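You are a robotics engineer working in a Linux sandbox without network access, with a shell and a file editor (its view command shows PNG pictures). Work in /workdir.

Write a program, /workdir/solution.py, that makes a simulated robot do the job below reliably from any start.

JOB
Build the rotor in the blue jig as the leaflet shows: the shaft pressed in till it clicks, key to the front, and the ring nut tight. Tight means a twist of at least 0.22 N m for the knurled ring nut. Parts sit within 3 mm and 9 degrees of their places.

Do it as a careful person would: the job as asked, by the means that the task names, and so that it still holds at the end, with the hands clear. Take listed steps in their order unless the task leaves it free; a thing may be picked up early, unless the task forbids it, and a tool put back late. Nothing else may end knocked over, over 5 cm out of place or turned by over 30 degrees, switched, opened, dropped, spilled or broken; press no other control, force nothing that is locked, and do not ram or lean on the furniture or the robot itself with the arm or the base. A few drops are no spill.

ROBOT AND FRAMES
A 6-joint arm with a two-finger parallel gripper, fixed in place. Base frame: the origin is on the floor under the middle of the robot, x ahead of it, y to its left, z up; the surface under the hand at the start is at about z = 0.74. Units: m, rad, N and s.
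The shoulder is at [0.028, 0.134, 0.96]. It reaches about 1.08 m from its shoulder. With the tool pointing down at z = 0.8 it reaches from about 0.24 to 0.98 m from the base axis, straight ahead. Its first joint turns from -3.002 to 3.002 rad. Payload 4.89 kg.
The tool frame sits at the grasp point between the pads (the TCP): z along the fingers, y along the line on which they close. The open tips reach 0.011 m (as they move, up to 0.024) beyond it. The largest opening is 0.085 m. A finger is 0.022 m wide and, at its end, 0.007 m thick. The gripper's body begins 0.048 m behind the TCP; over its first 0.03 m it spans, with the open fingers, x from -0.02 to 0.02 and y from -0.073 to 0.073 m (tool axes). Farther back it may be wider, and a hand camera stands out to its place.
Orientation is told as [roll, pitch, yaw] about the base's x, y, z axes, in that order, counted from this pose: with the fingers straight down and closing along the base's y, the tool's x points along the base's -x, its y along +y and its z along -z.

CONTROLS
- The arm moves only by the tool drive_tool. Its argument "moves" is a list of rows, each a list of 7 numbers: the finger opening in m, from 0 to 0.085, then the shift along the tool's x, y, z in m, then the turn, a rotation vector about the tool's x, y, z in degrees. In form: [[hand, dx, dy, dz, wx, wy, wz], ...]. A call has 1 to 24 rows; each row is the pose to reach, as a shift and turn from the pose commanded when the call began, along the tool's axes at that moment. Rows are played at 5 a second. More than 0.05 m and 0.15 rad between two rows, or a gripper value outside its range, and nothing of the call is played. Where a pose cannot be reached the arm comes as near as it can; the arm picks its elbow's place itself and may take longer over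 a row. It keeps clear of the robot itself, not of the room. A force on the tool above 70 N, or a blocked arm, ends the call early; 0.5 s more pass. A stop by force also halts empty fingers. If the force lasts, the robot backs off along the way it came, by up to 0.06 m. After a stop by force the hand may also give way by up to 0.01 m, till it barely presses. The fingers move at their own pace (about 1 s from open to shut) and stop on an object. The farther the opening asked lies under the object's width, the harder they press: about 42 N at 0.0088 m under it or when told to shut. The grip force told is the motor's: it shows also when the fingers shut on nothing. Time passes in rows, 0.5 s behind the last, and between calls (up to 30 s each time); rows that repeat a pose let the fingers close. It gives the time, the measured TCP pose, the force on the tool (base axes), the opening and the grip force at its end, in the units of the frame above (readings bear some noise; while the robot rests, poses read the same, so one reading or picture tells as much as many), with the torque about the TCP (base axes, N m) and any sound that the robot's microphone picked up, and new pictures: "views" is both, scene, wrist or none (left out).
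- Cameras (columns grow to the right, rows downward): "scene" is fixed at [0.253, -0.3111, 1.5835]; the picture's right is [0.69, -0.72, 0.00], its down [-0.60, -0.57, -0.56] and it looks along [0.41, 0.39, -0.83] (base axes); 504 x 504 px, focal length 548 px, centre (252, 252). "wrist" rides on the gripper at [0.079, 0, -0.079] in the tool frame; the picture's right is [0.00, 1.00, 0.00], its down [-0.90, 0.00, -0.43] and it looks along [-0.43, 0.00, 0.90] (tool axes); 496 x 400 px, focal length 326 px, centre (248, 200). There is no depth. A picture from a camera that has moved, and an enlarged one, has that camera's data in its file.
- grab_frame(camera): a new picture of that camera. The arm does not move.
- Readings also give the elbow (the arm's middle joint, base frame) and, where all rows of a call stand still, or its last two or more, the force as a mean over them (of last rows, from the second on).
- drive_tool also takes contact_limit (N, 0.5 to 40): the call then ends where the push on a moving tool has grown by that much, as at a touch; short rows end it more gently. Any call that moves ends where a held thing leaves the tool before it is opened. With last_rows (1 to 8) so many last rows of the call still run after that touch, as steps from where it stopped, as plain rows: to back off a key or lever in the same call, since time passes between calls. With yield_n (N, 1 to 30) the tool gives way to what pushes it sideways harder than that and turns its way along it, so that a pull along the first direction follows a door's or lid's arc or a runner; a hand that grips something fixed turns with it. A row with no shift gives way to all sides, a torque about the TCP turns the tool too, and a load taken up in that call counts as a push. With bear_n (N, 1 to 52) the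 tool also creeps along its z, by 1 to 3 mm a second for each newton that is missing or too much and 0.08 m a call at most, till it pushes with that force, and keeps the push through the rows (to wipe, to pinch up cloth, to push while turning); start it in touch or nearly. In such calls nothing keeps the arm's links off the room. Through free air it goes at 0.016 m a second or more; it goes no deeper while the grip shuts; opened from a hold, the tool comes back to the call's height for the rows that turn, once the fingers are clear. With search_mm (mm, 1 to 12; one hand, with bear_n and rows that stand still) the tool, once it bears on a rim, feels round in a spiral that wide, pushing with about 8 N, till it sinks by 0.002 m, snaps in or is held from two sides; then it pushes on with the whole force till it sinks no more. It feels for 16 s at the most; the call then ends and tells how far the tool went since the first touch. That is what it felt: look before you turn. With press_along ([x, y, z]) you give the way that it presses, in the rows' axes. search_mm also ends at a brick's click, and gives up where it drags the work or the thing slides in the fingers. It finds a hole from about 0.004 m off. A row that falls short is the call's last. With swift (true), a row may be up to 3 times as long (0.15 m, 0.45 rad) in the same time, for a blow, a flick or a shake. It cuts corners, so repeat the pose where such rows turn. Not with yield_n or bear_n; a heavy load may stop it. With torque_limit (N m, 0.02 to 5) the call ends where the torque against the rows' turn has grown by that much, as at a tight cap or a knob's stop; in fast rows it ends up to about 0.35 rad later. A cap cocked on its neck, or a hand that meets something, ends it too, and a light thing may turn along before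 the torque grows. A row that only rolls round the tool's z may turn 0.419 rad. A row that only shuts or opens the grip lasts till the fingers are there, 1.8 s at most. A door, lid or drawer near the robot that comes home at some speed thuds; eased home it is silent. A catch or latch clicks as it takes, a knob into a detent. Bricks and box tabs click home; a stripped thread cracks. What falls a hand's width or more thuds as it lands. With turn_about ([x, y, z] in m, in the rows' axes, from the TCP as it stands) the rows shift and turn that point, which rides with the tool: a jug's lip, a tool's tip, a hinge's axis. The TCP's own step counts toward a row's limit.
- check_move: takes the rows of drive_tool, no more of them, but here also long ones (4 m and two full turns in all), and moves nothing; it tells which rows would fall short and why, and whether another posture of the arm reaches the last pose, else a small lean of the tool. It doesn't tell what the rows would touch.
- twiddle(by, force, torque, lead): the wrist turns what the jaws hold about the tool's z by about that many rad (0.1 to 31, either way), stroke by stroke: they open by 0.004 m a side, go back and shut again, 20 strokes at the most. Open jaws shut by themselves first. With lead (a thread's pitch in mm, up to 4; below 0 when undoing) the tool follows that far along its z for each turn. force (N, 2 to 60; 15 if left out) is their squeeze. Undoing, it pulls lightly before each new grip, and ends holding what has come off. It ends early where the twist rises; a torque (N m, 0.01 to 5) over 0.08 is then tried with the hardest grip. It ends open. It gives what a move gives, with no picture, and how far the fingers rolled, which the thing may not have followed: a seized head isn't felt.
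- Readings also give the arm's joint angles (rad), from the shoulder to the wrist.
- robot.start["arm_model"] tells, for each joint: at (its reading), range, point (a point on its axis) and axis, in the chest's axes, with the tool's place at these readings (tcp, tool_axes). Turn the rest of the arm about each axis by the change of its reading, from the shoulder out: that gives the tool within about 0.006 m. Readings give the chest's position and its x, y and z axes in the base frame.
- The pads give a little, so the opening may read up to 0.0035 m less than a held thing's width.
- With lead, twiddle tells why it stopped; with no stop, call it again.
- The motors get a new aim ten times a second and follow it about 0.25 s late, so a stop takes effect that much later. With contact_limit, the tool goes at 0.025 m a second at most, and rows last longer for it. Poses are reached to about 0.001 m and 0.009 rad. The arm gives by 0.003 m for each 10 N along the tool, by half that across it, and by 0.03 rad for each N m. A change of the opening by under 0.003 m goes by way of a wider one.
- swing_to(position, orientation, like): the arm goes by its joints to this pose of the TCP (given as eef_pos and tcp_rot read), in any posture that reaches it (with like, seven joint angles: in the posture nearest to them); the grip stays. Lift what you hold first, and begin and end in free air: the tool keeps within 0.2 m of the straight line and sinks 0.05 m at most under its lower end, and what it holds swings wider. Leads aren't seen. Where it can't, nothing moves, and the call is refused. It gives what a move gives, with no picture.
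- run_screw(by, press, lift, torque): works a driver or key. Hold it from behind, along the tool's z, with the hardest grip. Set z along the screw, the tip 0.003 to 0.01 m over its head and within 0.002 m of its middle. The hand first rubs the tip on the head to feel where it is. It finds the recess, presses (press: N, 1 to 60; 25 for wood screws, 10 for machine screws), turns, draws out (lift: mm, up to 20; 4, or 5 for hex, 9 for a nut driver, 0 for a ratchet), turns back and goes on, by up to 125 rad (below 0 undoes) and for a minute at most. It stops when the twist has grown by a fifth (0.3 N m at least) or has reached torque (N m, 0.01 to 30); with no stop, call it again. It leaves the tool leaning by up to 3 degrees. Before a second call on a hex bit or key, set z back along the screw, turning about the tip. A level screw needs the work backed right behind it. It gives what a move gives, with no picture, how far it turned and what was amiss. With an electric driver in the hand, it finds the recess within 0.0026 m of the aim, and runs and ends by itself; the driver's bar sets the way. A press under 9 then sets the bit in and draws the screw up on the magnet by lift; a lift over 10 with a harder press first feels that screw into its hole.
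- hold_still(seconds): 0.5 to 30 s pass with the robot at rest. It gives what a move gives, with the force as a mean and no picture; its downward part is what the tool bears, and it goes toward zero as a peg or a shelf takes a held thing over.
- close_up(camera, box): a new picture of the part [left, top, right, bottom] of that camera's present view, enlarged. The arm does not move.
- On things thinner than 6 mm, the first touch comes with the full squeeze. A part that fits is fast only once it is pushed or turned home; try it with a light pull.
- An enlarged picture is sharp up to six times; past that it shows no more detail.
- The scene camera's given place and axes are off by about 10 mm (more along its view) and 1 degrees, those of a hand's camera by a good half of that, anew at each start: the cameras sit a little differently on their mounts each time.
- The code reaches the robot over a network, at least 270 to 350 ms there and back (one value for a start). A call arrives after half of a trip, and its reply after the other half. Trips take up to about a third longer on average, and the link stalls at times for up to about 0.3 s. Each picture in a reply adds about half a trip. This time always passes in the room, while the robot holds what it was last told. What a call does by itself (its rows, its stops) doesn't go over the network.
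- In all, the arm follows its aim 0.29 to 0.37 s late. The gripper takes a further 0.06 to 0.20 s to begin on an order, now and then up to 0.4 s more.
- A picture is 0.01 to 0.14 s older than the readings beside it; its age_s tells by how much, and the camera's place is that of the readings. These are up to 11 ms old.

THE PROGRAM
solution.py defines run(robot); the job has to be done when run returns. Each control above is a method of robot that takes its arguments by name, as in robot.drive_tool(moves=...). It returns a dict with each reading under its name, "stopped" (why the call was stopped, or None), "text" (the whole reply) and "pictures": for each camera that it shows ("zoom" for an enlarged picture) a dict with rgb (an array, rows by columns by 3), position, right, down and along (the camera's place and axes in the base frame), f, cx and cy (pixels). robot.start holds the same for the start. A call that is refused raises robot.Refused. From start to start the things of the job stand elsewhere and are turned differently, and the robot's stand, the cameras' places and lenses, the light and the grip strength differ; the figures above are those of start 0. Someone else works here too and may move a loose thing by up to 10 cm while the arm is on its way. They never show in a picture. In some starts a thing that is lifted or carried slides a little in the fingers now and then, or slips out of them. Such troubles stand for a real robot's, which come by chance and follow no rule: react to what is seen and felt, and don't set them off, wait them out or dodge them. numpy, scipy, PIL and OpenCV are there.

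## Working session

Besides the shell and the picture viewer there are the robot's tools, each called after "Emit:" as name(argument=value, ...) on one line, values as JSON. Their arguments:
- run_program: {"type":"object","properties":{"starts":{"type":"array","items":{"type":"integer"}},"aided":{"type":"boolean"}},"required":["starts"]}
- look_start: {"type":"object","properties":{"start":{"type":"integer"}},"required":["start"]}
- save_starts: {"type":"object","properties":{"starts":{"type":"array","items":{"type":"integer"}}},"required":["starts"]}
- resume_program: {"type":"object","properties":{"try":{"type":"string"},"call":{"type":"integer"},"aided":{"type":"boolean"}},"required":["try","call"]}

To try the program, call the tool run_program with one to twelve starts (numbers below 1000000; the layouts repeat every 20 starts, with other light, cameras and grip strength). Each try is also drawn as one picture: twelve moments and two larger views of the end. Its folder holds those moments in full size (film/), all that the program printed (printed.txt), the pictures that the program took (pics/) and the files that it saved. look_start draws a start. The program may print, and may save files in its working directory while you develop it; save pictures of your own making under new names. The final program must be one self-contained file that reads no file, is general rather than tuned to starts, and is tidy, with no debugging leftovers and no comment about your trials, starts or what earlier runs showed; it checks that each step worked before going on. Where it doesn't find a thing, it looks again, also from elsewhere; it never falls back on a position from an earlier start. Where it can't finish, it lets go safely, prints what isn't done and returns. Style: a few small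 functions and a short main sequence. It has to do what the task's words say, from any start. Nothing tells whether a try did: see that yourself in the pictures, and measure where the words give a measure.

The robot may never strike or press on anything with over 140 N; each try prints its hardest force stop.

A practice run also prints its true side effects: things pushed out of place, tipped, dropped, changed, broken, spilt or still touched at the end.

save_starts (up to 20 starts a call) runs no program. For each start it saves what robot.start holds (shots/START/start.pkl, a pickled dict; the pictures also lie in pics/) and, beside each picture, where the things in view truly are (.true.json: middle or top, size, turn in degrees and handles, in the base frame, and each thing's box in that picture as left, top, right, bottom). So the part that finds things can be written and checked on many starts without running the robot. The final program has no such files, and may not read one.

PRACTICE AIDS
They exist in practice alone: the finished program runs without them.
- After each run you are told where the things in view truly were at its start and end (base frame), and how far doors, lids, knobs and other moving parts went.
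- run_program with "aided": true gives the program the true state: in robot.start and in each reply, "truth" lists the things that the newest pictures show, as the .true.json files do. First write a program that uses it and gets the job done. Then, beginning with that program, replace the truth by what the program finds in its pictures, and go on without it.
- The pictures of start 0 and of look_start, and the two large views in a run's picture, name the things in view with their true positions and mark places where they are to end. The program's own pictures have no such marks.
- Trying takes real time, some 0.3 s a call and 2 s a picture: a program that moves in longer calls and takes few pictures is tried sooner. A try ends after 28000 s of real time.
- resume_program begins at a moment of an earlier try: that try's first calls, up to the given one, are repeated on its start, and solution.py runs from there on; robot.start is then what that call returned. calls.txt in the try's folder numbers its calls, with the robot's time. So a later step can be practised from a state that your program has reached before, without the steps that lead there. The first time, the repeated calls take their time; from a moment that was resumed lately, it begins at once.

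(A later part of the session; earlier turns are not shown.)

```bash
cd /workdir && cat src/c_arm.py src/d_cell.py src/e_hold.py
```

```text
# ---------------------------------------------------------------- the arm

def tip_depth(opening):
    """How far the finger tips reach beyond the TCP at an opening."""
    return 0.057 * np.sqrt(1 - (opening / 0.114 - 0.103) ** 2) - 0.0328


def raised(pose, height):
    return at(z=max(height - pose[2, 3], 0)) @ pose


class Arm:
    """Drives the hand to absolute poses and takes pictures with the calibrated hand camera."""

    def __init__(self, robot):
        self.robot = robot
        self.opening = OPEN
        self.mount = np.zeros(6)
        self.bias = np.zeros(3)
        self.heard = ""
        self.taken_at, self.taken_width = None, OPEN
        self.read(robot.start)
        self.camera = inv(self.pose) @ View(robot.start["pictures"]["wrist"]).given

    def read(self, reply):
        self.reply = reply
        self.pose = at(*(reply["eef_pos"] + self.bias), *reply["tcp_rot"])
        self.width = reply["grip_width"]
        self.stopped = reply["stopped"] or ""
        self.heard += str(reply.get("heard", ""))
        log_reply(self)  # dbg

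    def path(self, goals, step):
        """Poses in small steps through the goals; the yaw goes the way that unwinds the wrist."""
        joints, start, poses = self.reply["joint angles"], coords(self.pose), []
        start[5] = joints[0] - joints[-1] + wrap(start[5] - joints[0] + joints[-1])
        for goal in map(coords, goals):
            n = int(max(norm((goal - start)[:3]), norm((goal - start)[3:]) / 2.7) / step) + 1
            poses += [at(*c) for c in np.linspace(start, goal, n + 1)[not poses:]]
            start = goal
        return poses

    def move(self, *goals, opening=None, step=0.045, rest=0, **guard):
        """Go straight from goal to goal; False if the move was stopped or fell short."""
        self.opening = self.opening if opening is None else float(np.clip(opening, 0, OPEN))
        start, poses = self.pose, self.path(goals, step) + [goals[-1]] * rest
        for leg in np.array_split(poses, (len(poses) + 23) // 24):
            rows = [TOOL_AXES @ np.c_[m[:3, 3], Rotation.from_matrix(m[:3, :3]).as_rotvec(degrees=True)]
                    for m in inv(start) @ leg]
            self.read(self.robot.drive_tool(moves=[[self.opening, *row.T.ravel().tolist()] for row in rows], **guard))
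            start = leg[-1]
            dropped = "left the tool" in self.stopped
            if self.taken_at is not None and (dropped or abs(self.width - self.taken_width) > 0.006):
                self.let_go()
                raise Slipped
            if dropped:
                return self.move(*goals, step=step, rest=rest, **guard)
            if self.stopped or norm((self.pose - start)[:3, 3]) > 0.02:
                return False
        return True

    def shift(self, x=0.0, y=0.0, z=0.0, yaw=0.0, **options):
        return self.move(at(x, y, z) @ self.pose @ at(yaw=yaw), **options)

    def grip(self, opening):
        self.shift(opening=opening, rest=1)

    def take(self, width):
        """Shut the fingers; if they do not stop at that width, open them again and return False."""
        self.taken_width = width
        self.grip(0)
        if abs(self.width - width) > 0.004:
            self.let_go()
            return False
        self.taken_at = self.pose
        return True

    def let_go(self):
        self.taken_at = None
        self.grip(self.taken_width + PLAY)

    def miss(self, goal, point=(0, 0, 0)):
        """The shift and turn that bring a point of the hand's frame to where goal has it."""
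        return np.r_[((goal - self.pose) @ np.r_[point, 1])[:3], wrap(coords(goal)[5] - coords(self.pose)[5])]

    def trim(self, goal, point):
        """Make up for the arm's small errors at that point."""
        for _ in range(4):
            x, y, _, yaw = self.miss(goal, point)
            if np.hypot(x, y) < 0.45 * MM and abs(yaw) < 0.7 * DEG:
                return
            self.shift(0.7 * x, 0.7 * y, yaw=yaw * (abs(yaw) > 0.5 * DEG))

    def travel(self, goal, height, opening=None):
        """Go to goal by way of a level at least at that height."""
        if self.pose[2, 3] < height - 0.02 and opening not in (None, self.opening):
            self.move(raised(self.pose, height))
        return self.move(raised(self.pose, height), raised(goal, height), goal, opening=opening)

    def look(self, point=None, radius=None):
        """A picture from the hand camera, enlarged to that radius round point if one is given."""
        if point is None:
            reply = self.robot.grab_frame(camera="wrist")
        else:
            whole = self.robot.start["pictures"]["wrist"]
            size = np.array(whole["rgb"].shape[1::-1])
            q = inv(self.pose @ self.camera @ at(*self.mount)) @ np.r_[point, 1]
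            half = size / 2 * np.clip(whole["f"] * radius / q[2] / (size[1] / 2), 1 / 6, 0.95)
            middle = np.clip(q[:2] / q[2] * whole["f"] + (whole["cx"], whole["cy"]), half, size - half)
            box = np.r_[middle - half, middle + half].round().astype(int).tolist()
            reply = self.robot.close_up(camera="wrist", box=box)
        view = View(reply["pictures"]["wrist" if point is None else "zoom"], self.mount)
        view.hand = view.given @ inv(self.camera)
        log_view(self, view, reply)  # dbg
        return view

    def look_at(self, part, pose, margin=0.003):
        depth, radius = part.frame
        return self.look((pose @ (0, 0, -depth, 1))[:3], radius + margin)

    def facing(self, point, distance, yaw=0.0, pitch=0.0, aside=(0, 0)):
        """The hand's pose from which the camera sees point at that distance, aside of the picture's middle."""
        turn = at(pitch=pitch, yaw=yaw)
        seen = turn @ self.camera @ np.r_[distance * np.r_[aside, 1], 1]
        return at(*(point - seen[:3])) @ turn


# ---------------------------------------------------------------- the table and the jig

TRAVEL = TABLE + 0.175
CARRY = TABLE + 0.205
SURVEY = TABLE + 0.44
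PALM = 0.048
# distance, yaw and pitch of the hand camera, and the jig's place in its picture
CALIBRATION_VIEWS = [(0.25, 0, 0, 0, 0), (0.25, 0, 22, 0.3, -0.25), (0.25, 0, -14, -0.3, -0.15),
                     (0.25, 80, 0, -0.3, -0.2), (0.14, 80, 0, 0, -0.05), (0.14, 0, 0, 0, -0.05),
                     (0.14, -80, 0, 0, -0.05), (0.25, -80, 0, 0.3, -0.2)]


class Cell:
    """The robot with what it knows of the table: the things on it, the jig and the stack's height."""

    def __init__(self, robot):
        self.arm = Arm(robot)
        self.take_in([View(robot.start["pictures"]["scene"])])
        jigs = self.places("jig")
        self.middle = jigs[0] if jigs else self.arm.pose[:2, 3] * (1.4, 0)
        self.jig = self.top = None
        self.stack = 0.0
        self.missed_grips = []

    def take_in(self, views):
        self.views = views
        self.things, self.walls = merge(views)
        log_things(self, views)  # dbg

    def survey(self, shift=0.0):
        """Look down on the table from three places, as steeply as the arm's reach allows."""
        arm, views = self.arm, []
        for side in np.array([1, 0, -1]) * (1 if arm.pose[1, 3] > self.middle[1] else -1):
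            point = np.r_[self.middle + (0.02 + shift, 0.28 * side - 0.03), TABLE]
            for pitch in 25, 15, 5:
                goal = arm.facing(point, SURVEY - TABLE, pitch=pitch * DEG)
                if arm.travel(goal, goal[2, 3], OPEN):
                    break
            views.append(arm.look())
        self.take_in(views)

    def places(self, kind):
        return [thing.place for thing in self.things if thing.kind == kind]

    def forget(self, place):
        self.things = [thing for thing in self.things if norm(thing.place - place) > 0.02]

    def obstacles(self):
        """Points (x, y, top) of everything that stands on the table."""
        rotor = put(self.jig, np.vstack([circle(29, self.stack / MM, 24), circle(5, SHAFT_RISE / MM, 6)]))
        return np.vstack([points_of(self.things), self.walls, rotor[:, :3]])


def calibrate(cell):
    """Find the jig, and from several views of it the true mounting of the hand camera."""
    arm = cell.arm
    for shift in 0, -0.1, 0.1:
        cell.survey(shift)
        if cell.places("jig"):
            break
    else:
        raise Unfinished("the blue jig was not found")
    jig = at(*cell.places("jig")[0], TABLE + JIG_HEIGHT)
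    turns = np.arange(0, 360, 3) * DEG
    views, traces, hands = [], [], []
    for distance, yaw, pitch, *aside in CALIBRATION_VIEWS:
        arm.move(arm.facing(jig[:3, 3] - (0, 0, 0.015), distance, yaw * DEG, pitch * DEG, aside), rest=3)
        view = arm.look_at(JIG, jig)
        guesses = [jig @ at(z=z * MM, yaw=a) for a in turns for z in (0, -5, 5, -10, 10)]
        pose, share = locate([view], JIG, guesses, 0.028, FREE)
        log_fit(view, JIG, pose, share, "jig view")  # dbg
        if share > 0.6:
            views.append(view)
            traces.append(trace(view, put(pose, JIG_EDGES), 2))
            hands.append(arm.pose)
            jig, turns = at(*pose[:2, 3], jig[2, 3], yaw=coords(pose)[5]), [0]
    if len(views) < len(CALIBRATION_VIEWS) - 2:
        raise Unfinished("the jig could not be measured")

    def scene(x):
        return [(view.mounted(x[:6]), put(jig @ at(*x[6:]), JIG_EDGES)) for view in views]

    spread = np.array([10 * MM] * 3 + [DEG] * 3 + [20 * MM, 20 * MM, 0.1 * MM, FIXED, FIXED, 5 * DEG])
    x = np.zeros(12)
    for tolerance in 200, 20, 4, 3:
        x = solve(scene, x, spread, traces, tolerance)
    arm.mount, cell.jig = x[:6], jig @ at(*x[6:])
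    log(f"mount {x[:6]*1000} jig {fmt(cell.jig)} rms {misfit(scene, x, traces).std():.2f}")  # dbg
    align_readings(arm, views, hands)
    cell.middle = cell.jig[:2, 3]
    cell.take_in([view.mounted(arm.mount) for view in cell.views])


def align_readings(arm, views, hands):
    """Fix the camera's given place on the hand, and the offset between its frame and the TCP readings."""
    lhs = np.vstack([np.c_[hand[:3, :3], np.eye(3)] for hand in hands] + [np.diag([0, 0, 0, 0.3, 0.3, 100])[3:]])
    rhs = np.concatenate([view.given[:3, 3] - hand[:3, 3] for view, hand in zip(views, hands)] + [np.zeros(3)])
    arm.camera[:3, 3], arm.bias = np.linalg.lstsq(lhs, rhs, rcond=None)[0].reshape(2, 3)
    turns = [hand[:3, :3].T @ view.given[:3, :3] for view, hand in zip(views, hands)]
    arm.camera[:3, :3] = Rotation.from_matrix(turns).mean().as_matrix()
    log(f"camera {fmt(arm.camera)} bias {arm.bias*1000} res {1000*(lhs@np.r_[arm.camera[:3,3],arm.bias]-rhs).std():.2f}")  # dbg
    arm.read(arm.reply)


# ---------------------------------------------------------------- taking hold and setting down

def clearance(hand, opening, obstacles):
    """The level gap between the hand at this pose and whatever stands as high round it."""
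    tip, half = -tip_depth(opening), opening / 2
    outline = [(x, s * y, z) for s in (-1, 1) for x in (-0.011, 0, 0.011) for y, z in (
        (half, tip), (half + 0.008, tip), (half + 0.015, tip + 0.02), (half + 0.03, tip + 0.04), (0.075, PALM))]
    outline += [(x, y, 0.055) for x in (-0.06, -0.11) for y in (-0.03, 0, 0.03)]
    outline = np.array(outline) @ hand[:3, :3].T + hand[:3, 3]
    points = obstacles[norm(obstacles[:, :2] - hand[:2, 3], axis=1) < 0.15]
    distances = norm(outline[:, None, :2] - points[:, :2], axis=2)
    return min(distances[outline[:, 2:] < points[:, 2] + 0.004].min(initial=0.015), 10 * (outline[:, 2].min() - TABLE))


def from_above(part, pose):
    """The hand's pose for a plain grip across the part's width."""
    return pose @ at(z=tip_depth(part.width - 0.002) - part.grip)


def lower(arm, hand, opening=None):
    """Come down to this pose of the hand, at last in the plane of the pads, or till something is touched."""
    near = at(*0.025 * ((0, 0, 1) - hand[2, 1] * hand[:3, 1])) @ hand
    arm.travel(raised(near, CARRY), CARRY, opening)
    if arm.move(near, step=0.008, contact_limit=6):
        arm.move(hand, step=0.002, contact_limit=4)


def set_down(arm, hand):
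    lower(arm, at(z=-0.004) @ hand)
    arm.let_go()


def move_over(arm, width, start, end):
    """Take a thing of that width at one pose of the hand and set it down at another; False if it was missed."""
    lower(arm, start, width + PLAY)
    if not arm.take(width):
        return False
    set_down(arm, end @ inv(start) @ arm.pose)
    return True


# ---------------------------------------------------------------- setting a fallen part upright

def free_spot(cell):
    """The most open place in front of the jig; its x points sideways, away from the robot's middle."""
    spots = cell.middle + [(x, y) for x in (-0.15, -0.17) for y in np.arange(-0.3, 0.31, 0.02)]
    room = np.minimum(gaps(spots * (1, 0.55), cell.obstacles() * (1, 0.55, 1)), 0.08)
    spot = spots[np.argmax(room - 0.02 * abs(spots - cell.middle)[:, 1])]
    return at(*spot, TABLE, yaw=np.copysign(90 * DEG, spot[1]))


def transfers(shape, pose, spot):
    """The ways to take the part and lay it level along the spot's x: width, and the hand's first and last pose."""
    oblong = shape.length != shape.width
    for angle, slide in product(range(0, 360, 90 if oblong else 10), (0, -0.007, 0.007)):
        across = shape._replace(width=shape.length) if angle % 180 else shape
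        yaw = oblong * wrap(coords(spot)[5] + angle * DEG, shape.period)
        start = from_above(across, pose @ at(yaw=angle * DEG) @ at(slide))
        end = from_above(across, at(*spot[:2, 3], TABLE + shape.height, yaw=yaw) @ at(slide))
        if across.width < 0.07 and max(abs(coords(start)[5]), abs(yaw)) < 120 * DEG:
            yield across.width, start, end


def relocate(cell, shape, pose, spot):
    """Move the part to the spot, by the roomiest grip that has not missed before; where it lies then."""
    obstacles = cell.obstacles()
    inside = (obstacles[:, :2] - pose[:2, 3]) @ pose[:2, :2] / (np.array([shape.length, shape.width]) / 2 + 0.005)
    obstacles = obstacles[norm(inside, ord=3, axis=1) > 1]

    def merit(transfer):
        width, start, _ = transfer
        misses = sum(abs(start[:3, 0] @ grip[:3, 0]) > 0.8 and norm((start - grip)[:3, 3]) < 0.005
                     for grip in cell.missed_grips)
        return (clearance(start, width + PLAY, obstacles) - 0.02 * misses - 0.001 * coords(start)[5] ** 2
                - 0.1 * abs(width - shape.width) - 0.4 * abs((inv(start) @ pose)[0, 3]))

    width, start, end = max(transfers(shape, pose, spot), key=merit)
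    log("relocate", round(merit((width, start, end)), 4), width, fmt(start), fmt(end))  # dbg
    if move_over(cell.arm, width, start, end):
        return spot[:2, 3]
    log("MISSED")  # dbg
    cell.missed_grips.append(start)
    return pose[:2, 3]


def turn_up(cell, shape, pose, spot):
    """Give the part a quarter turn that brings its x end to the top, with a corner of the slanted pads."""
    turn = 90 * DEG + (SHAFT_SLOPE if shape.name == SHAFT.name else 0)
    corner = at(max(0.013, 0.45 * shape.length) - shape.length / 2, 0, max(MM, shape.height / 2 - 0.015) - shape.height)
    grip = corner @ at(pitch=turn - 30 * DEG) @ at(-0.011, 0, tip_depth(shape.width - 0.002))
    upright = spot @ at(z=shape.length / 2, pitch=-turn) @ at(z=shape.height / 2)
    log("turn up", fmt(pose @ grip), fmt(upright @ grip))  # dbg
    move_over(cell.arm, shape.width, pose @ grip, upright @ grip)
```

```bash
cd /workdir && cat src/f_find.py src/g_job.py
```

```text
# ---------------------------------------------------------------- finding the parts

def turned(part, pose, step=4 * DEG):
    """The pose at every turn that makes a difference to the part."""
    return [pose @ at(yaw=a) for a in np.arange(0, part.period + DEG, step)]


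def turned_toward(part, pose, other):
    """The pose, turned as near to the other's yaw as makes no difference to the part."""
    surplus = coords(pose)[5] - coords(other)[5]
    return pose @ at(yaw=wrap(surplus, part.period) - surplus)


def has_colour(cell, view, shape, pose):
    """Whether the top face has the part's colour; only a magnet's plain outline needs this proof."""
    grid = np.mgrid[-0.2:0.2:7j, -0.2:0.2:7j].T * (shape.length, shape.width)
    face = view.sample(view.project(grid @ pose[:3, :2].T + pose[:3, 3]))
    red, green, _ = np.median(face, axis=(0, 1)) / np.median(cell.views[0].rgb, axis=(0, 1))
    dark_grey = red > 1.18 * green and face[..., 1].max() < 1.3 * np.median(view.rgb[..., 1])
    return shape.name != MAGNET.name or dark_grey


def fit_near(views, shape, foot, level):
    """The shape's best pose near foot, and its merit: lying level there, or else raised and tilted."""
    rises, tilts = ([0], [0]) if level else (np.arange(0, 0.03, 0.004), np.arange(-32, 33, 8) * DEG)
    guesses = [guess for z in rises for guess in turned(shape, at(*foot) @ at(z=z + shape.height), 8 * DEG)]
    pose, _ = match(views, shape, guesses, 0.015, MM)
    lifts, rolls = [0] if level else [0, -0.003, 0.003], [0] if shape is LYING_SHAFT else tilts
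    guesses = [pose @ at(z=z, roll=roll, pitch=pitch) for z, roll, pitch in product(lifts, rolls, tilts)]
    pose, _ = match(views, shape, guesses, 0.004, 0.7 * MM)
    pose, share = locate(views, shape._replace(slop=0.6 * MM), turned(shape, pose), 0.0015, LYING if level else FREE)
    backed = [trace(view.toned(shape.tone), put(pose, shape.edges(view.eye_in(pose))), view.pixels(0.5 * MM, pose))[2]
              for view in views]
    merit = (share + np.concatenate(backed).mean()) / 2
    aloft = lean(pose) > 2 * DEG or pose[2, 3] - foot[2] - shape.height > 0.003
    return pose, merit if level else (merit - 0.08) * aloft


def inspect(cell, part, place):
    """Look at a place from two sides: the way the part lies there and its pose, or None.

    A pack has all the edges of an end ring, so it is fitted as well when a ring is sought.
    """
    shapes, views, fits = POSTURES[part.name] + [PACK] * (part is RING), [], []
    foot = np.r_[place, cell.jig[2, 3] + cell.stack if norm(place - cell.middle) < 0.03 else TABLE]
    for yaw in -50 * DEG, 50 * DEG:
        cell.arm.travel(at(*place, TRAVEL, yaw=yaw), TRAVEL, OPEN)
        views.append(cell.arm.look(foot + (0, 0, 0.01), max(shape.length for shape in shapes) / 2 + 0.02))
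    for level in True, False:
        fits += [(shape, *fit_near(views, shape, foot, level)) for shape in shapes]
        shape, pose, merit = max(fits, key=lambda fit: fit[2])
        log_inspect(views, part, foot, level, fits)  # dbg
        if merit > 0.9:
            break
    genuine = shape.name == part.name and all(has_colour(cell, view, shape, pose) for view in views)
    return (shape, pose) if merit > 0.78 and genuine else None


def find_loose(cell, part, place):
    """The part's pose once it stands upright and free on the table; it is set so if it lies otherwise."""
    spot = None
    for _ in range(ATTEMPTS):
        found = inspect(cell, part, place)
        if found is None:
            return None
        shape, pose = found
        cell.forget(place)
        level = lean(pose) < DEG and abs(pose[2, 3] - TABLE - shape.height) < MM
        if level and shape is part and gaps(pose[:2, 3], cell.obstacles()) > part.width / 2 + 0.012:
            return find_shaft(cell, part, pose[:2, 3], pose[2, 3]) if part is SHAFT else pose
        spot = free_spot(cell) if spot is None else spot
        along = turned_toward(shape, pose, spot)
        if level and shape is not part and norm((along - spot)[:2, 3]) < 0.03 and along[:3, 0] @ spot[:3, 0] > 0.94:
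            turn_up(cell, shape, along, spot)
            place = spot[:2, 3]
        else:
            place = relocate(cell, shape, pose, spot)
    return None


def key_shows(view, pose):
    """Whether the shaft's black key lies where the pose has it."""
    face = put(pose, line((9.25, 0, -70), (9.25, 0, -40), 9))[None, :, :3]
    return np.median(view.sample(view.project(face))) < 0.65 * np.median(view.rgb)


def find_shaft(cell, part, place, top=TABLE + STAND_HEIGHT + SHAFT_RISE):
    """The pose of the upright shaft, from the side on which its key shows."""
    guess = at(*place, top)
    for yaw in 0, 120 * DEG, -120 * DEG:
        cell.arm.travel(at(*place, TRAVEL, yaw=yaw), TRAVEL, OPEN)
        view = cell.arm.look_at(part, guess, 0.012)
        for span in 0.016, 0.003:
            guesses = [at(*guess[:3, 3], yaw=yaw + np.pi + a) for a in np.arange(-64, 65, 4) * DEG]
            guess, share = locate([view], part, guesses, span, LYING)
        log_fit(view, part, guess, share, "find " + part.name)  # dbg
        if share > 0.6 and key_shows(view, guess):
            return guess
        guess[:2, 3] = place
    return None


def find_magnet(cell, part, place):
    """The first magnet that stands in the tray: a dark stripe across its middle line, its top at the far end."""
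    arm, top = cell.arm, TABLE + TRAY_FLOOR + part.height
    points = next(t for t in cell.things if t.place is place).points[:, :2]
    along = np.linalg.svd(points - points.mean(0), full_matrices=False)[2][0]
    tray = at(*place, top, yaw=np.arctan2(along[1], along[0]) % np.pi)
    arm.travel(raised(tray @ at(yaw=-np.pi / 2), TRAVEL), TRAVEL, OPEN)
    view = arm.look(tray[:3, 3], 0.085)
    offsets = np.arange(-80, 81) * MM
    strip = np.array([[tray @ (x, y * MM, -0.002, 1) for x in offsets] for y in range(-5, 6)])[..., :3]
    level = gaussian_filter1d(np.percentile(view.sample(view.project(strip)).mean(2), 75, axis=0), 1.5)
    stripes, count = label(level < 0.55 * np.median(level))
    log(f"tray stripes {count} min {level.min():.0f} med {np.median(level):.0f}")  # dbg
    for k in np.setdiff1d(np.arange(1, count + 1), stripes[[0, -1]]):
        ends = offsets[stripes == k][[0, -1]] + np.array([1, -1]) * part.length / 2
        end = ends[np.argmax(abs(ends - view.eye_in(tray)[0]))]
        pose, share = locate([view], MAGNET_IN_TRAY, [tray @ at(end)], 0.003, LYING)
        log_fit(view, MAGNET_IN_TRAY, pose, share, "find " + part.name)  # dbg
        if share > 0.65 and level[stripes == k].min() < 0.41 * np.median(level):
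            return at(*pose[:3, 3], yaw=coords(tray)[5])
    return None


def likely_places(cell, part):
    """Where the last survey shows something like the part, also on or against other things."""
    tiles = np.unique(np.round(points_of(cell.things)[:, :2] / 0.05), axis=0) * 0.05
    views = [view.toned(dimmed if part is MAGNET else plain) for view in cell.views]
    ranked, places = [], []
    for shape in POSTURES[part.name]:
        hits = []
        for tile in tiles:
            k = np.argmin([norm(view.eye[:2] - tile) for view in views])
            guesses = turned(shape, at(*tile, TABLE + shape.height + 0.003), 6 * DEG)
            pose, score = match([views[k]], shape, guesses, 0.027, MM)
            if norm(pose[:2, 3] - cell.middle) > 0.03 and has_colour(cell, cell.views[k], shape, pose):
                hits.append((score, pose[:2, 3]))
        ranked += enumerate(place for _, place in sorted(hits, key=lambda hit: -hit[0]))
    for _, place in sorted(ranked, key=lambda hit: hit[0]):
        if len(places) < 8 and all(norm(place - other) > 0.02 for other in places):
            places.append(place)
    log("likely", (np.array(places) * 1000).round().tolist())  # dbg
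    return places


def find(cell, part):
    """The pose of such a part, ready to be picked; the table is searched anew if none is where it was."""
    kind, finder = {SHAFT.name: ("stand", find_shaft), MAGNET.name: ("tray", find_magnet)}.get(
        part.name, (part.name, find_loose))
    for shift in None, 0, -0.08, 0.08:
        if shift is not None:
            cell.survey(shift)
        for place in sorted(cell.places(kind), key=lambda place: norm(place - cell.middle)):
            if (pose := finder(cell, part, place)) is not None:
                return pose
        for place in [] if shift is None else likely_places(cell, part):
            if (pose := find_loose(cell, part, place)) is not None:
                return pose
    raise Unfinished(f"no {part.name} was found")


# ---------------------------------------------------------------- picking and carrying

def grip_pose(cell, part, pose, seat):
    """How to take the part so that the hand has room and the wrist can turn it onto its seat."""
    yaw, base = coords(pose)[5], from_above(part, at(*pose[:3, 3]))
    if part is SHAFT:
        return base @ at(yaw=np.clip(wrap(yaw + np.pi), -120 * DEG, 120 * DEG))
    if part is MAGNET:
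        at_seat = wrap(coords(seat)[5], np.pi)
        return base @ at(yaw=at_seat + wrap(yaw - at_seat, np.pi))
    turn, obstacles = wrap(coords(seat)[5] - yaw, part.period), cell.obstacles()
    choices = [a for a in np.arange(-115, 116, 5) * DEG if abs(wrap(a + turn)) < 116 * DEG]
    return base @ at(yaw=max(choices, key=lambda a: clearance(base @ at(yaw=a), part.width + PLAY, obstacles)
                             - 0.001 * (a ** 2 + wrap(a + turn) ** 2)))


def pick(cell, part, pose, seat):
    """Take the part; its pose in the hand, or None if it was not there to be taken."""
    arm, model = cell.arm, MAGNET_IN_TRAY if part is MAGNET else part
    hand = grip_pose(cell, part, pose, seat)
    log(f"grip {fmt(hand)} clearance {clearance(hand, part.width + PLAY, cell.obstacles()):.3f}")  # dbg
    arm.travel(at(z=part.grip + 0.012) @ hand, TRAVEL, part.width + PLAY)
    view = arm.look_at(part, pose)
    now, share = locate([view], model, [pose], 0.0015, LYING)
    log_fit(view, model, now, share, "near " + part.name)  # dbg
    if share < 0.5 or not arm.shift(*arm.miss(now @ inv(pose) @ hand), step=0.005, contact_limit=8):
        return None
    if not arm.take(part.width):
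        return None
    held = inv(arm.pose) @ now
    held[1, 3] = 0
    return held


def in_hand(arm, part, held):
    """The part's present pose in the hand, or None if it has shifted too far to be fitted."""
    view = arm.look_at(part, arm.pose @ held)
    model, span, spread = (MAGNET_IN_HAND, 0, SAGGING) if part is MAGNET else (part, 0.004, FREE)
    pad = at(z=part.grip / 2 - tip_depth(part.width))
    slides = [at(z=-drop * MM) @ pad @ at(pitch=tilt * DEG) @ inv(pad)
              for drop in range(-2, 13, 2) for tilt in range(-16, 17, 2)]
    for guesses in [view.hand @ held], [view.hand @ slide @ held for slide in slides]:
        pose, share = locate([view], model, guesses, span, spread)
        log_fit(view, model, pose, share, f"held {part.name} {fmt(inv(view.hand) @ pose)} was {fmt(held)}")  # dbg
        if share > 0.75:
            break
    return inv(view.hand) @ pose if share > 0.6 else None


# ---------------------------------------------------------------- feeding a part onto its seat

def over(cell, part, seat):
    """The part's pose over its seat, clear of the shaft."""
    return raised(seat, cell.jig[2, 3] + (0 if part is SHAFT else SHAFT_RISE) + part.height + 0.006)


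def clicked(arm, part=SHAFT):
    return part is SHAFT and bool(re.search("snap|click", arm.heard))


def feed(cell, part, seat, held, search):
    """Lower the held part as far toward its seat as the hand can go; False if it is caught on the way."""
    arm, mouth = cell.arm, over(cell, part, seat)
    if part is MAGNET:
        mouth, seat = at(z=MAGNET.height + 0.005) @ seat, at(z=MAGNET.grip + 0.006) @ seat
    arm.move(over(cell, part, seat) @ inv(held), mouth @ inv(held))
    arm.trim(mouth @ inv(held), (held @ (0, 0, -part.height, 1))[:3])
    log("at mouth", arm.miss(mouth @ inv(held), (held @ (0, 0, -part.height, 1))[:3]) * 1000)  # dbg
    floor = max((seat @ inv(held))[2, 3], cell.jig[2, 3] + SHAFT_RISE - PALM + 0.005)
    slack = {SHAFT.name: 0.008, NUT.name: 0.016}.get(part.name, 0.003)
    arm.heard = ""
    arm.shift(z=floor - 0.002 - arm.pose[2, 3], step=0.003, contact_limit=10)
    log(f"short by {1000*(arm.pose[2,3]-floor):.1f}", arm.miss(mouth @ inv(held), (held @ (0, 0, -part.height, 1))[:3]) * 1000)  # dbg
    if search and arm.pose[2, 3] - floor > slack and not clicked(arm, part):
        arm.shift(rest=2, bear_n=12, search_mm=4)
        log(f"searched, short by {1000*(arm.pose[2,3]-floor):.1f}", arm.reply["text"])  # dbg
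    return arm.pose[2, 3] - floor < slack or clicked(arm, part)


def press_home(cell):
    """Push the shaft harder by steps; True once its click was heard."""
    for _ in range(3):
        if not clicked(cell.arm):
            cell.arm.shift(z=-0.008, step=0.002, contact_limit=14)
    return clicked(cell.arm)


def wring(arm, hand, **guard):
    """One brisk stroke on the nut with the hardest grip; True if it stops by torque or ends on a firm twist."""
    arm.move(hand, rest=1)
    arm.trim(hand, (0, 0, 0))
    arm.grip(0)
    arm.read(arm.robot.drive_tool(moves=[[0, 0, 0, 0, 0, 0, 22 * k] for k in range(1, 9)], **guard))
    resisted = "torque" in arm.stopped or arm.reply["moment"][2] > FIRM
    log("wring", guard, resisted, arm.reply["moment"][2])  # dbg
    arm.let_go()
    return resisted


def tighten(cell):
    """Run the nut down till it resists the twist asked for, then work it firm.

    A stop by torque lets the wrist spring back and ease the nut, so the last strokes run to their end.
    """
    arm = cell.arm
    hand = at(*cell.middle, cell.jig[2, 3] + cell.stack + 0.0055 + tip_depth(NUT.width), yaw=88 * DEG)
    for _ in range(ATTEMPTS):
        arm.read(arm.robot.twiddle(by=11, force=15, torque=TIGHT, lead=THREAD_PITCH))
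        arm.let_go()
        if all(wring(arm, hand, torque_limit=TIGHT) for _ in range(2)):
            for _ in range(6):
                if wring(arm, hand):
                    break
            return True
        arm.move(hand, rest=1)
    raise Unfinished("the ring nut did not come tight")


def bring(cell, part, pose, seat):
    """Pick the part up, feed it onto its seat, make it fast and let go; False if that did not come about."""
    arm = cell.arm
    held = pick(cell, part, pose, seat)
    if held is None:
        return False
    seat = turned_toward(part, seat, held)
    height = (over(cell, part, seat) @ inv(held))[2, 3]
    arm.travel(over(cell, part, seat) @ inv(held), height + 0.01)
    for attempt in range(3):
        held = in_hand(arm, part, held)
        if held is None:
            break
        make_fast = {SHAFT.name: press_home, NUT.name: tighten}.get(part.name, lambda cell: True)
        if feed(cell, part, seat, held, search=attempt > 0) and make_fast(cell):
            arm.let_go()
            return True
        arm.move(raised(arm.pose, height), step=0.005, contact_limit=20)
    set_down(arm, arm.taken_at)
    return False


# ---------------------------------------------------------------- the steps and their checks

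def attempt(cell, part, pose, seat):
    """One go at fitting a part; it ends with the open hand over the seat."""
    try:
        done = bring(cell, part, find(cell, part) if pose is None else pose, seat)
    except Slipped:
        log("SLIPPED", part.name)  # dbg
        done = False
    cell.arm.travel(at(*seat[:2, 3], TRAVEL), TRAVEL)
    return done


def onto_axis(view, pose, seat):
    """A pose close to the seat's axis, moved onto it along the line of sight, where a fit is least sure."""
    ray, offset = pose[:3, 3] - view.eye, (seat - pose)[:2, 3]
    return at(*ray * (offset @ ray[:2]) / (ray[:2] @ ray[:2])) @ pose if norm(offset) < 0.002 else pose


def on_jig(cell, part, seat):
    """The part's pose on its seat or caught above it, or None if it is not on the jig."""
    model = part if part is SHAFT else only(part, beside_shaft)
    view = cell.arm.look_at(part, at(z=0.01) @ seat, 0.012)
    room = 0.02 if part is SHAFT else over(cell, part, seat)[2, 3] - seat[2, 3] - 0.02
    caught = [guess for z in np.arange(0, room, 0.003) for guess in turned(part, at(z=z) @ seat)]
    for guesses in [seat], caught or [seat]:
        pose, share = locate([view], model, guesses, MM, LEVEL)
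        log_fit(view, model, pose, share, f"seated {part.name} " + fmt(inv(seat) @ pose))  # dbg
        if share > 0.6 and pose[2, 3] > seat[2, 3] - 0.003:
            return onto_axis(view, pose, seat)
    return None


def fit(cell, part, height):
    """Fit a part with its top at that height over the jig; its pose there."""
    seat, pose = cell.jig @ at(z=height), None
    for _ in range(ATTEMPTS):
        done = attempt(cell, part, pose, seat)
        pose = on_jig(cell, part, seat)
        if pose is None:
            cell.survey()
        elif pose[2, 3] - seat[2, 3] < 0.003 and (done or part is not SHAFT):
            return pose
        elif done and part in (SHAFT, NUT):
            break
    raise Unfinished(f"the {part.name} does not sit in its place")


def fit_shaft(cell):
    fit(cell, SHAFT, SHAFT_RISE)
    cell.stack = COLLAR


def stack(cell, part):
    cell.top = fit(cell, part, cell.stack + part.height)
    cell.stack += part.height


def in_slot(cell, slot):
    """Whether the slot's rim lies open to view, and whether a magnet's end shows in it between two dark gaps."""
    view = cell.arm.look_at(SLOT_RIM, slot)
    rim, share = locate([view], SLOT_RIM, [slot], MM, LYING)
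    across = np.array([[rim @ (x * MM, y * MM, -MM, 1) for x in np.linspace(-2.6, 2.6, 27)] for y in range(-6, 7, 2)])
    level = view.sample(view.project(across[..., :3])).mean(2) + 3
    ridge = level[:, 11:16].mean(1) / np.maximum(level[:, :7].min(1), level[:, -7:].min(1))
    log_fit(view, SLOT_RIM, rim, share, f"slot ridge {np.sort(ridge)[1]:.1f} rim " + fmt(inv(slot) @ rim))  # dbg
    return share > 0.8, np.sort(ridge)[1] > 2


def push_flush(cell, slot):
    """Push a magnet that stands proud down into its slot with the shut finger tips."""
    arm = cell.arm
    hand = at(*slot[:2, 3], slot[2, 3] + tip_depth(0), yaw=wrap(coords(slot)[5], np.pi))
    arm.travel(at(z=MAGNET.height) @ hand, TRAVEL, 0)
    arm.move(hand, step=0.003, contact_limit=10)


def fit_magnet(cell, slot):
    slot = at(*cell.middle, cell.jig[2, 3] + cell.stack, yaw=coords(cell.top)[5]) @ slot
    for _ in range(ATTEMPTS):
        done = attempt(cell, MAGNET, None, at(z=-MM) @ slot)
        flush, filled = in_slot(cell, slot)
        if not flush:
            with suppress(Slipped):
                if done or find_loose(cell, MAGNET, slot[:2, 3]) is None:
                    push_flush(cell, slot)
            cell.arm.travel(at(*slot[:2, 3], TRAVEL), TRAVEL, MAGNET.width + PLAY)
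            flush, filled = in_slot(cell, slot)
        if flush and (done or filled):
            return
        if done:
            break
        cell.survey()
    raise Unfinished("a magnet does not sit in its slot")


def withdraw(arm):
    """Set down whatever is still held and take the open hand well clear."""
    with suppress(Slipped, arm.robot.Refused):
        if arm.taken_at is not None:
            set_down(arm, arm.taken_at)
    arm.taken_at = None
    arm.grip(arm.width + PLAY)
    arm.travel(raised(arm.pose, TRAVEL + 0.1), TRAVEL + 0.1, OPEN)


def run(robot):
    cell = Cell(robot)
    steps = [("find the jig", calibrate), ("shaft", fit_shaft), ("lower end ring", stack, RING),
             ("lower pack", stack, PACK), ("upper pack", stack, PACK),
             *[(f"magnet {k + 1}", fit_magnet, slot) for k, slot in enumerate(SLOTS)],
             ("upper end ring", stack, RING), ("ring nut", stack, NUT), ("ball bearing", stack, BEARING)]
    try:
        while steps:
            _, step, *arguments = steps[0]
            step(cell, *arguments)
            steps.pop(0)
        print("The rotor is built.")
    except (Unfinished, Slipped, robot.Refused) as problem:
        print(f"Stopped: {problem}. Not done: {', '.join(step[0] for step in steps)}.")
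    withdraw(cell.arm)
```

```bash
cd /workdir && cat src/z_dbg.py; cat harness/inject2.py; cat sumlog.sh; cat dev.py; cat t77.py; ls runs | tail -20
```

```text
np.set_printoptions(precision=2, suppress=True, linewidth=200)
DBG = {"n": 0, "blobs": False, "truth": [], "file": open("log.txt", "w")}
def log(*text): print(*text, file=DBG["file"], flush=True)
def fmt(p): return str(np.round(coords(p) / np.r_[[MM] * 3, [DEG] * 3], 1).tolist())
def log_reply(arm):
    r = arm.reply
    known = ("t", "eef_pos", "tcp_rot", "force", "moment", "grip_width", "grasp_force", "joint angles", "elbow", "chest position", "chest axes", "text", "pictures", "truth", "arm_model", "stopped", "joints allow a turn about the tool's z of", "mean force")
    extra = {k: v for k, v in r.items() if k not in known and not k.startswith("stopped")}
    log(f"   t={r['t']} {fmt(arm.pose)} F{r['force']} M{r['moment']} w={1000*r['grip_width']:.1f} g={r['grasp_force']}", (r["stopped"] or "")[:90], extra or "")
def log_view(arm, view, reply):
    DBG["truth"] = reply.get("truth") or []
    if isinstance(DBG["truth"], dict): DBG["truth"] = DBG["truth"].get("things", [])
    view.truth = DBG["truth"]
def log_blob(kind, place, size, fill, tint, light):
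    if DBG["blobs"]: log("blob", kind, (place * 1000).round(), (size * 1000).round(), round(fill, 2), np.median(tint, axis=0), np.percentile(light, [10, 50, 90]))
import pickle
def keep(path, view, **more):
    v = copy(view); v.rgb = cv2.imencode(".png", view.rgb.clip(0, 255).astype(np.uint8))[1]
    pickle.dump(dict(view=vars(v), **more), open(path + ".pkl", "wb"))
def log_things(cell, views):
    DBG["s"] = DBG.get("s", 0) + 1
    for k, v in enumerate(views): keep(f"survey{DBG['s']:02d}_{k}", v, truth=getattr(v, "truth", None))
    log("things", DBG["s"], [(t.kind, (t.place * 1000).round().astype(int).tolist()) for t in cell.things])
def log_fit(view, part, pose, share, name, save=True):
    DBG["n"] += save
    true = ""
    try:
        near = [t for t in DBG["truth"] if "centre" in t and any(w in name and w in t["name"] for w in ("shaft", "end ring", "pack", "magnet", "nut", "bearing"))]
        if near:
            t = min(near, key=lambda t: norm(np.array(t["centre"]) - pose[:3, 3]))
            true = f" TRUE {(np.array(t['centre']) * 1000).round(1).tolist()} top {t['foot_top_z'][1] * 1000:.0f} yaw {t['yaw']} tilt {t['tilt']}"
    except Exception as e:
        true = repr(e)
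    text = f"fit{DBG['n']:03d} {name}: {fmt(pose)} share {share:.2f}{true}"
    log(text)
    if save: keep(f"fit{DBG['n']:03d}", view, pose=pose, share=share, name=name, line=text, edges=put(pose, part.edges(view.eye_in(pose))))
def log_inspect(views, part, foot, level, fits):
    shape, pose, share = max(fits, key=lambda fit: fit[2])
    k = [f[0] is shape for f in fits].index(True)
    log_fit(views[0], shape, pose, share, f"inspect {part.name} level={level} posture {k} of {[round(float(f[2]), 2) for f in fits]}")
    if level: keep(f"side{DBG['n']:03d}", views[1], pose=pose, part=part.name, foot=foot, edges=put(pose, shape.edges(views[1].eye_in(pose))))


import random
class Dropper:
    """Practice only: opens the fingers in mid-carry."""
    def __init__(self, robot):
        self.robot, self.armed, self.rng = robot, False, random.Random(int(abs(float(np.sum(robot.start["pictures"]["wrist"]["rgb"], dtype=np.int64)))))
    def __getattr__(self, name):
        return getattr(self.robot, name)
    def drive_tool(self, moves, **kw):
        if self.armed and len(moves) > 5 and moves[0][0] == 0 and "contact_limit" not in kw and moves[1][3] < -0.01:
            self.armed = False
            k = self.rng.randint(*ROWS(len(moves)))
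            rows = [list(r) for r in moves[:k + 4]]
            for r in rows[k:]:
                r[0] = self.width + 0.012
            reply = dict(self.robot.drive_tool(moves=rows))
            reply["stopped"] = "the held thing left the tool (INJECTED at row %d of %d)" % (k, len(moves))
            return reply
        reply = self.robot.drive_tool(moves=moves, **kw)
        self.width = reply["grip_width"]
        return reply

ROWS = lambda n: (0, 4)
QUOTA = {MAGNET.name: 4}
_pick, _run = pick, run
def pick(cell, part, pose, seat):
    held = _pick(cell, part, pose, seat)
    if held is not None and QUOTA.get(part.name, 0) > 0:
        QUOTA[part.name] -= 1
        cell.arm.robot.armed = True
    return held
_stack = stack
def stack(cell, part):
    if cell.stack > 0.04:
        raise Unfinished("MAGNETS ALL IN")
    _stack(cell, part)
def run(robot):
    _run(Dropper(robot))
#!/bin/bash
# short digest of runs' logs
for d in "$@"; do echo "== $d"; grep -E "^(MISSED|short|searched|wring|SLIPPED|relocate|turn up|likely|things)|fit.* (inspect|slot|seated)|heard" $d/log.txt | sed -E "s/np.float64//g" | awk '
/^short/{printf "s%s ", $3; next}
/^searched/{printf "SEARCH%s ", $4; next}
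/slot ridge/{printf "[ridge %s sh %s] ", $4, $NF; next}
/^wring/{printf "w%s/%s ", substr($(NF-1),1,1), $NF; next}
/heard/{n=split($0,a,"heard"); gsub(/[:}\047]/,"",a[2]); printf "<%s> ", a[2]; next}
/^things/{printf "SURVEY "; next}
/^likely/{printf "LIKELY "; next}
/^relocate/{printf "RELOC "; next}
/^MISSED/{printf "MISSED "; next}
/^turn up/{printf "TURNUP "; next}
/^SLIPPED/{printf "%s ", $0; next}
/ seated /{printf "(seat %s) ", $NF; next}
/ inspect /{match($0,/posture [0-9]/); printf "\n  %s %s %s p%s %s ", $1, $3, ($0~/level=True/?"L":"T"), substr($0,RSTART+8,1), $NF; next}
'; echo; done
import json,glob,pickle,sys,time
from PIL import Image
exec(''.join(open(f).read() for f in sorted(glob.glob('/workdir/src/*.py'))))
np.set_printoptions(precision=3,suppress=True,linewidth=160)
def pic(path):
    d=json.load(open(path[:-4]+'.json')); d['rgb']=np.array(Image.open(path).convert('RGB')); return d
def draw(v,E,k=1):
    im=cv2.resize(v.rgb.clip(0,255).astype(np.uint8),None,fx=k,fy=k,interpolation=cv2.INTER_CUBIC)
    for u in v.project(E[:,:3]): cv2.circle(im,tuple(np.round(((u+.5)*k-.5)*8).astype(int).tolist()),8,(255,0,0),-1,cv2.LINE_AA,3)
    return im
def show(ims,cols,out='v/a.png',scale=1):
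    if scale!=1: ims=[cv2.resize(np.clip(i,0,255).astype(np.uint8),None,fx=scale,fy=scale,interpolation=cv2.INTER_AREA) for i in ims]
    h=max(i.shape[0] for i in ims);w=max(i.shape[1] for i in ims);rows=(len(ims)+cols-1)//cols
    M=np.zeros((h*rows,w*cols,3),np.uint8)
    for k,i in enumerate(ims): M[(k//cols)*h:(k//cols)*h+i.shape[0],(k%cols)*w:(k%cols)*w+i.shape[1]]=np.clip(i,0,255)
    cv2.imwrite(out,M[...,::-1])
def unkeep(path):
    d=pickle.load(open(path,'rb')); v=View.__new__(View); v.__dict__.update(d['view']); v.rgb=cv2.imdecode(v.rgb,1).astype(np.float32); d['view']=v; d['file']=path
    if ' was ' in d.get('name',''):
        d['was']=at(*np.array(eval(d['name'].split(' was ')[1]))*np.r_[[MM]*3,[DEG]*3])
    return d
def load_run(run,key=''):
    out=[unkeep(f) for f in sorted(glob.glob(f'/workdir/runs/{run}/fit*.pkl'))]
    return [d for d in out if d['name'].startswith(key)]
from dev import *
ims=[]
for run,n in [('025_start7',19),('025_start7',38),('025_start7',57),('021_start31',25),('021_start31',119),('025_start7',25),('025_start7',65),('025_start7',67)]:
    a=unkeep(f'runs/{run}/fit{n:03d}.pkl'); b=unkeep(f'runs/{run}/side{n:03d}.pkl'); views=[a['view'],b['view']]
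    out=[]
    for level in True,False:
        pose,m=fit_near(views,LYING_SHAFT,b['foot'],level); out.append((round(m,2),fmt(pose)))
        if not level and n in (19,25,119) and not (run=='025_start7' and n==25):
            for v in views:
                E=put(pose,LYING_SHAFT.edges(v.eye_in(pose))); pl,no,fo=trace(v,E,4)
                r=((v.project(E[:,:3])-pl)*no).sum(1); ok=fo&(abs(r)<0.6e-3*v.f/norm(v.eye-pose[:3,3]))
                im=cv2.resize(v.rgb.astype(np.uint8),None,fx=1.6,fy=1.6,interpolation=cv2.INTER_CUBIC)
                for u,o in zip(v.project(E[:,:3]),ok): cv2.circle(im,tuple(np.round((u+.5)*1.6-.5).astype(int).tolist()),2,(0,255,0) if o else (255,0,0),-1)
                ims.append(im[:,130:-130])
    print(run,n,out)
show(ims,3)
024_start61
024_start62
024_start63
024_start64
024_start65
024_start70
024_start74
024_start75
025_start0
025_start1
025_start10
025_start11
025_start2
025_start3
025_start4
025_start5
025_start6
025_start7
025_start8
025_start9
```

```bash
cd /workdir && for s in 0 1 2 3 4 5 6 7 8 9 10 11; do echo "== $s"; tail -n 3 runs/025_start$s/printed.txt | cut -c1-200; done; ./sumlog.sh runs/025_start6 | cut -c1-220 | tail -80
```

```text
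== 0
Stopped: a magnet does not sit in its slot. Not done: magnet 1, magnet 2, magnet 3, magnet 4, upper end ring, ring nut, ball bearing.
== 1
Stopped: MAGNETS ALL IN. Not done: upper end ring, ring nut, ball bearing.
== 2
Stopped: a magnet does not sit in its slot. Not done: magnet 1, magnet 2, magnet 3, magnet 4, upper end ring, ring nut, ball bearing.
== 3
Stopped: MAGNETS ALL IN. Not done: upper end ring, ring nut, ball bearing.
== 4
Stopped: a magnet does not sit in its slot. Not done: magnet 1, magnet 2, magnet 3, magnet 4, upper end ring, ring nut, ball bearing.
== 5
Stopped: a magnet does not sit in its slot. Not done: magnet 1, magnet 2, magnet 3, magnet 4, upper end ring, ring nut, ball bearing.
== 6
Stopped: no magnet was found. Not done: magnet 4, upper end ring, ring nut, ball bearing.
== 7
Stopped: no shaft was found. Not done: shaft, lower end ring, lower pack, upper pack, magnet 1, magnet 2, magnet 3, magnet 4, upper end ring, ring nut, ball bearing.
== 8
Stopped: a magnet does not sit in its slot. Not done: magnet 1, magnet 2, magnet 3, magnet 4, upper end ring, ring nut, ball bearing.
== 9
Stopped: a magnet does not sit in its slot. Not done: magnet 1, magnet 2, magnet 3, magnet 4, upper end ring, ring nut, ball bearing.
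== 10
Stopped: MAGNETS ALL IN. Not done: upper end ring, ring nut, ball bearing.
== 11
Stopped: MAGNETS ALL IN. Not done: upper end ring, ring nut, ball bearing.
  fit047 magnet T p2 0 RELOC 
  fit048 magnet L p2 0 
  fit049 magnet T p2 0 SLIPPED magnet [ridge 0.8 sh 1.00] SURVEY SURVEY LIKELY 
  fit052 magnet L p0 90 RELOC MISSED 
  fit053 magnet L p0 90 RELOC MISSED 
  fit054 magnet L p0 90 RELOC MISSED 
  fit055 magnet L p0 90 RELOC MISSED 
  fit056 magnet L p0 90 RELOC MISSED 
  fit057 magnet L p0 90 RELOC MISSED 
  fit058 magnet L p0 90 RELOC MISSED 
  fit059 magnet L p0 90 RELOC MISSED 
  fit060 magnet L p0 90 RELOC MISSED 
  fit061 magnet L p0 90 
  fit062 magnet T p0 90 RELOC MISSED 
  fit063 magnet L p0 0 
  fit064 magnet T p0 0 
  fit065 magnet L p2 0 
  fit066 magnet T p2 0 s-0.3 [ridge 8.1 sh 1.00] SURVEY LIKELY 
  fit070 magnet L p0 90 RELOC MISSED 
  fit071 magnet L p0 90 RELOC MISSED 
  fit072 magnet L p0 90 
  fit073 magnet T p0 90 RELOC MISSED 
  fit074 magnet L p0 90 RELOC MISSED 
  fit075 magnet L p0 90 RELOC MISSED 
  fit076 magnet L p0 90 RELOC MISSED 
  fit077 magnet L p0 90 RELOC MISSED 
  fit078 magnet L p0 90 RELOC MISSED 
  fit079 magnet L p0 90 RELOC MISSED 
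  fit080 magnet L p0 90 RELOC MISSED 
  fit081 magnet L p0 1 
  fit082 magnet T p0 1 
  fit083 magnet L p1 0 
  fit084 magnet T p1 0 
  fit085 magnet L p0 180 
  fit086 magnet T p0 180 
  fit087 magnet L p0 1 
  fit088 magnet T p0 1 
  fit089 magnet L p2 180 s-2.2 [ridge 6.1 sh 1.00] SURVEY LIKELY 
  fit094 magnet L p0 90 RELOC MISSED 
  fit095 magnet L p0 90 RELOC MISSED 
  fit096 magnet L p0 90 RELOC MISSED 
  fit097 magnet L p0 90 
  fit098 magnet T p0 90 RELOC MISSED 
  fit099 magnet L p0 90 RELOC MISSED 
  fit100 magnet L p0 90 RELOC MISSED 
  fit101 magnet L p0 90 RELOC MISSED 
  fit102 magnet L p0 90 RELOC 
  fit103 magnet L p0 90 TURNUP 
  fit104 magnet L p2 180 
  fit105 magnet T p2 180 s-1.8 [ridge 6.8 sh 1.00] SURVEY < thud> SLIPPED magnet [ridge 0.8 sh 1.00] SURVEY SURVEY LIKELY 
  fit112 magnet L p0 0 
  fit113 magnet T p0 0 
  fit114 magnet L p0 0 
  fit115 magnet T p1 0 
  fit116 magnet L p2 180 
  fit117 magnet T p2 180 
  fit118 magnet L p2 180 
  fit119 magnet T p0 180 SURVEY LIKELY 
  fit120 magnet L p0 0 
  fit121 magnet T p2 0 
  fit122 magnet L p0 180 
  fit123 magnet T p0 180 
  fit124 magnet L p2 0 
  fit125 magnet T p2 180 
  fit126 magnet L p0 0 
  fit127 magnet T p2 180 
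  fit128 magnet L p2 180 
  fit129 magnet T p2 180 
  fit130 magnet L p0 0 
  fit131 magnet T p1 0 
  fit132 magnet L p2 180 
  fit133 magnet T p2 180 SURVEY LIKELY 
  fit134 magnet L p0 0 
  fit135 magnet T p0 0 
  fit136 magnet L p0 180 
  fit137 magnet T p0 180 
  fit138 magnet L p1 180 
  fit139 magnet T p1 180 
  fit140 magnet L p2 180 
  fit141 magnet T p2 180 
```

```bash
cd /workdir && python3 t77.py && ls runs/025_start6 | grep -v pkl; ls runs/025_start6/film; ls runs/025_start6/*.pkl | grep survey | tail -6
```

```text
025_start7 19 [(np.float64(0.66), '[684.8, 96.7, 756.0, 0.0, 0.0, 106.4]'), (np.float64(0.74), '[683.8, 96.5, 758.7, -1.0, 1.9, 105.8]')]
025_start7 38 [(np.float64(0.7), '[684.9, 97.0, 756.0, 0.0, 0.0, 106.5]'), (np.float64(0.74), '[683.7, 96.7, 758.7, -2.8, 1.9, 106.0]')]
025_start7 57 [(np.float64(0.76), '[684.7, 97.1, 756.0, 0.0, 0.0, 106.3]'), (np.float64(0.74), '[684.0, 96.7, 758.9, 0.4, 2.1, 105.6]')]
021_start31 25 [(np.float64(0.85), '[653.2, 124.5, 756.0, 0.0, -0.0, -170.2]'), (np.float64(0.9), '[653.2, 124.1, 757.0, -2.0, -1.7, -169.9]')]
021_start31 119 [(np.float64(0.89), '[563.5, -336.9, 756.0, 0.0, -0.0, -26.2]'), (np.float64(0.9), '[563.5, -337.2, 757.4, 1.5, -1.9, -26.4]')]
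025_start7 25 [(np.float64(0.44), '[724.5, -254.5, 756.0, 0.0, -0.0, 87.2]'), (np.float64(0.56), '[726.6, -256.7, 743.1, -24.8, -28.9, 99.2]')]
025_start7 65 [(np.float64(0.52), '[727.4, -187.1, 756.0, 0.0, 0.0, -90.5]'), (np.float64(0.45), '[727.7, -186.9, 753.4, 2.4, 5.1, -89.5]')]
025_start7 67 [(np.float64(0.46), '[725.0, -253.9, 756.0, 0.0, -0.0, -86.9]'), (np.float64(0.51), '[728.2, -256.7, 748.6, -6.9, -27.2, 96.9]')]
calls.txt
film
film.png
log.txt
pics
printed.txt
solution.py
00_0s.png
01_62s.png
02_115s.png
03_232s.png
04_369s.png
05_584s.png
06_807s.png
07_1007s.png
08_1243s.png
09_1705s.png
10_2100s.png
11_2512s.png
runs/025_start6/survey15_0.pkl
runs/025_start6/survey15_1.pkl
runs/025_start6/survey15_2.pkl
runs/025_start6/survey16_0.pkl
runs/025_start6/survey16_1.pkl
runs/025_start6/survey16_2.pkl
```

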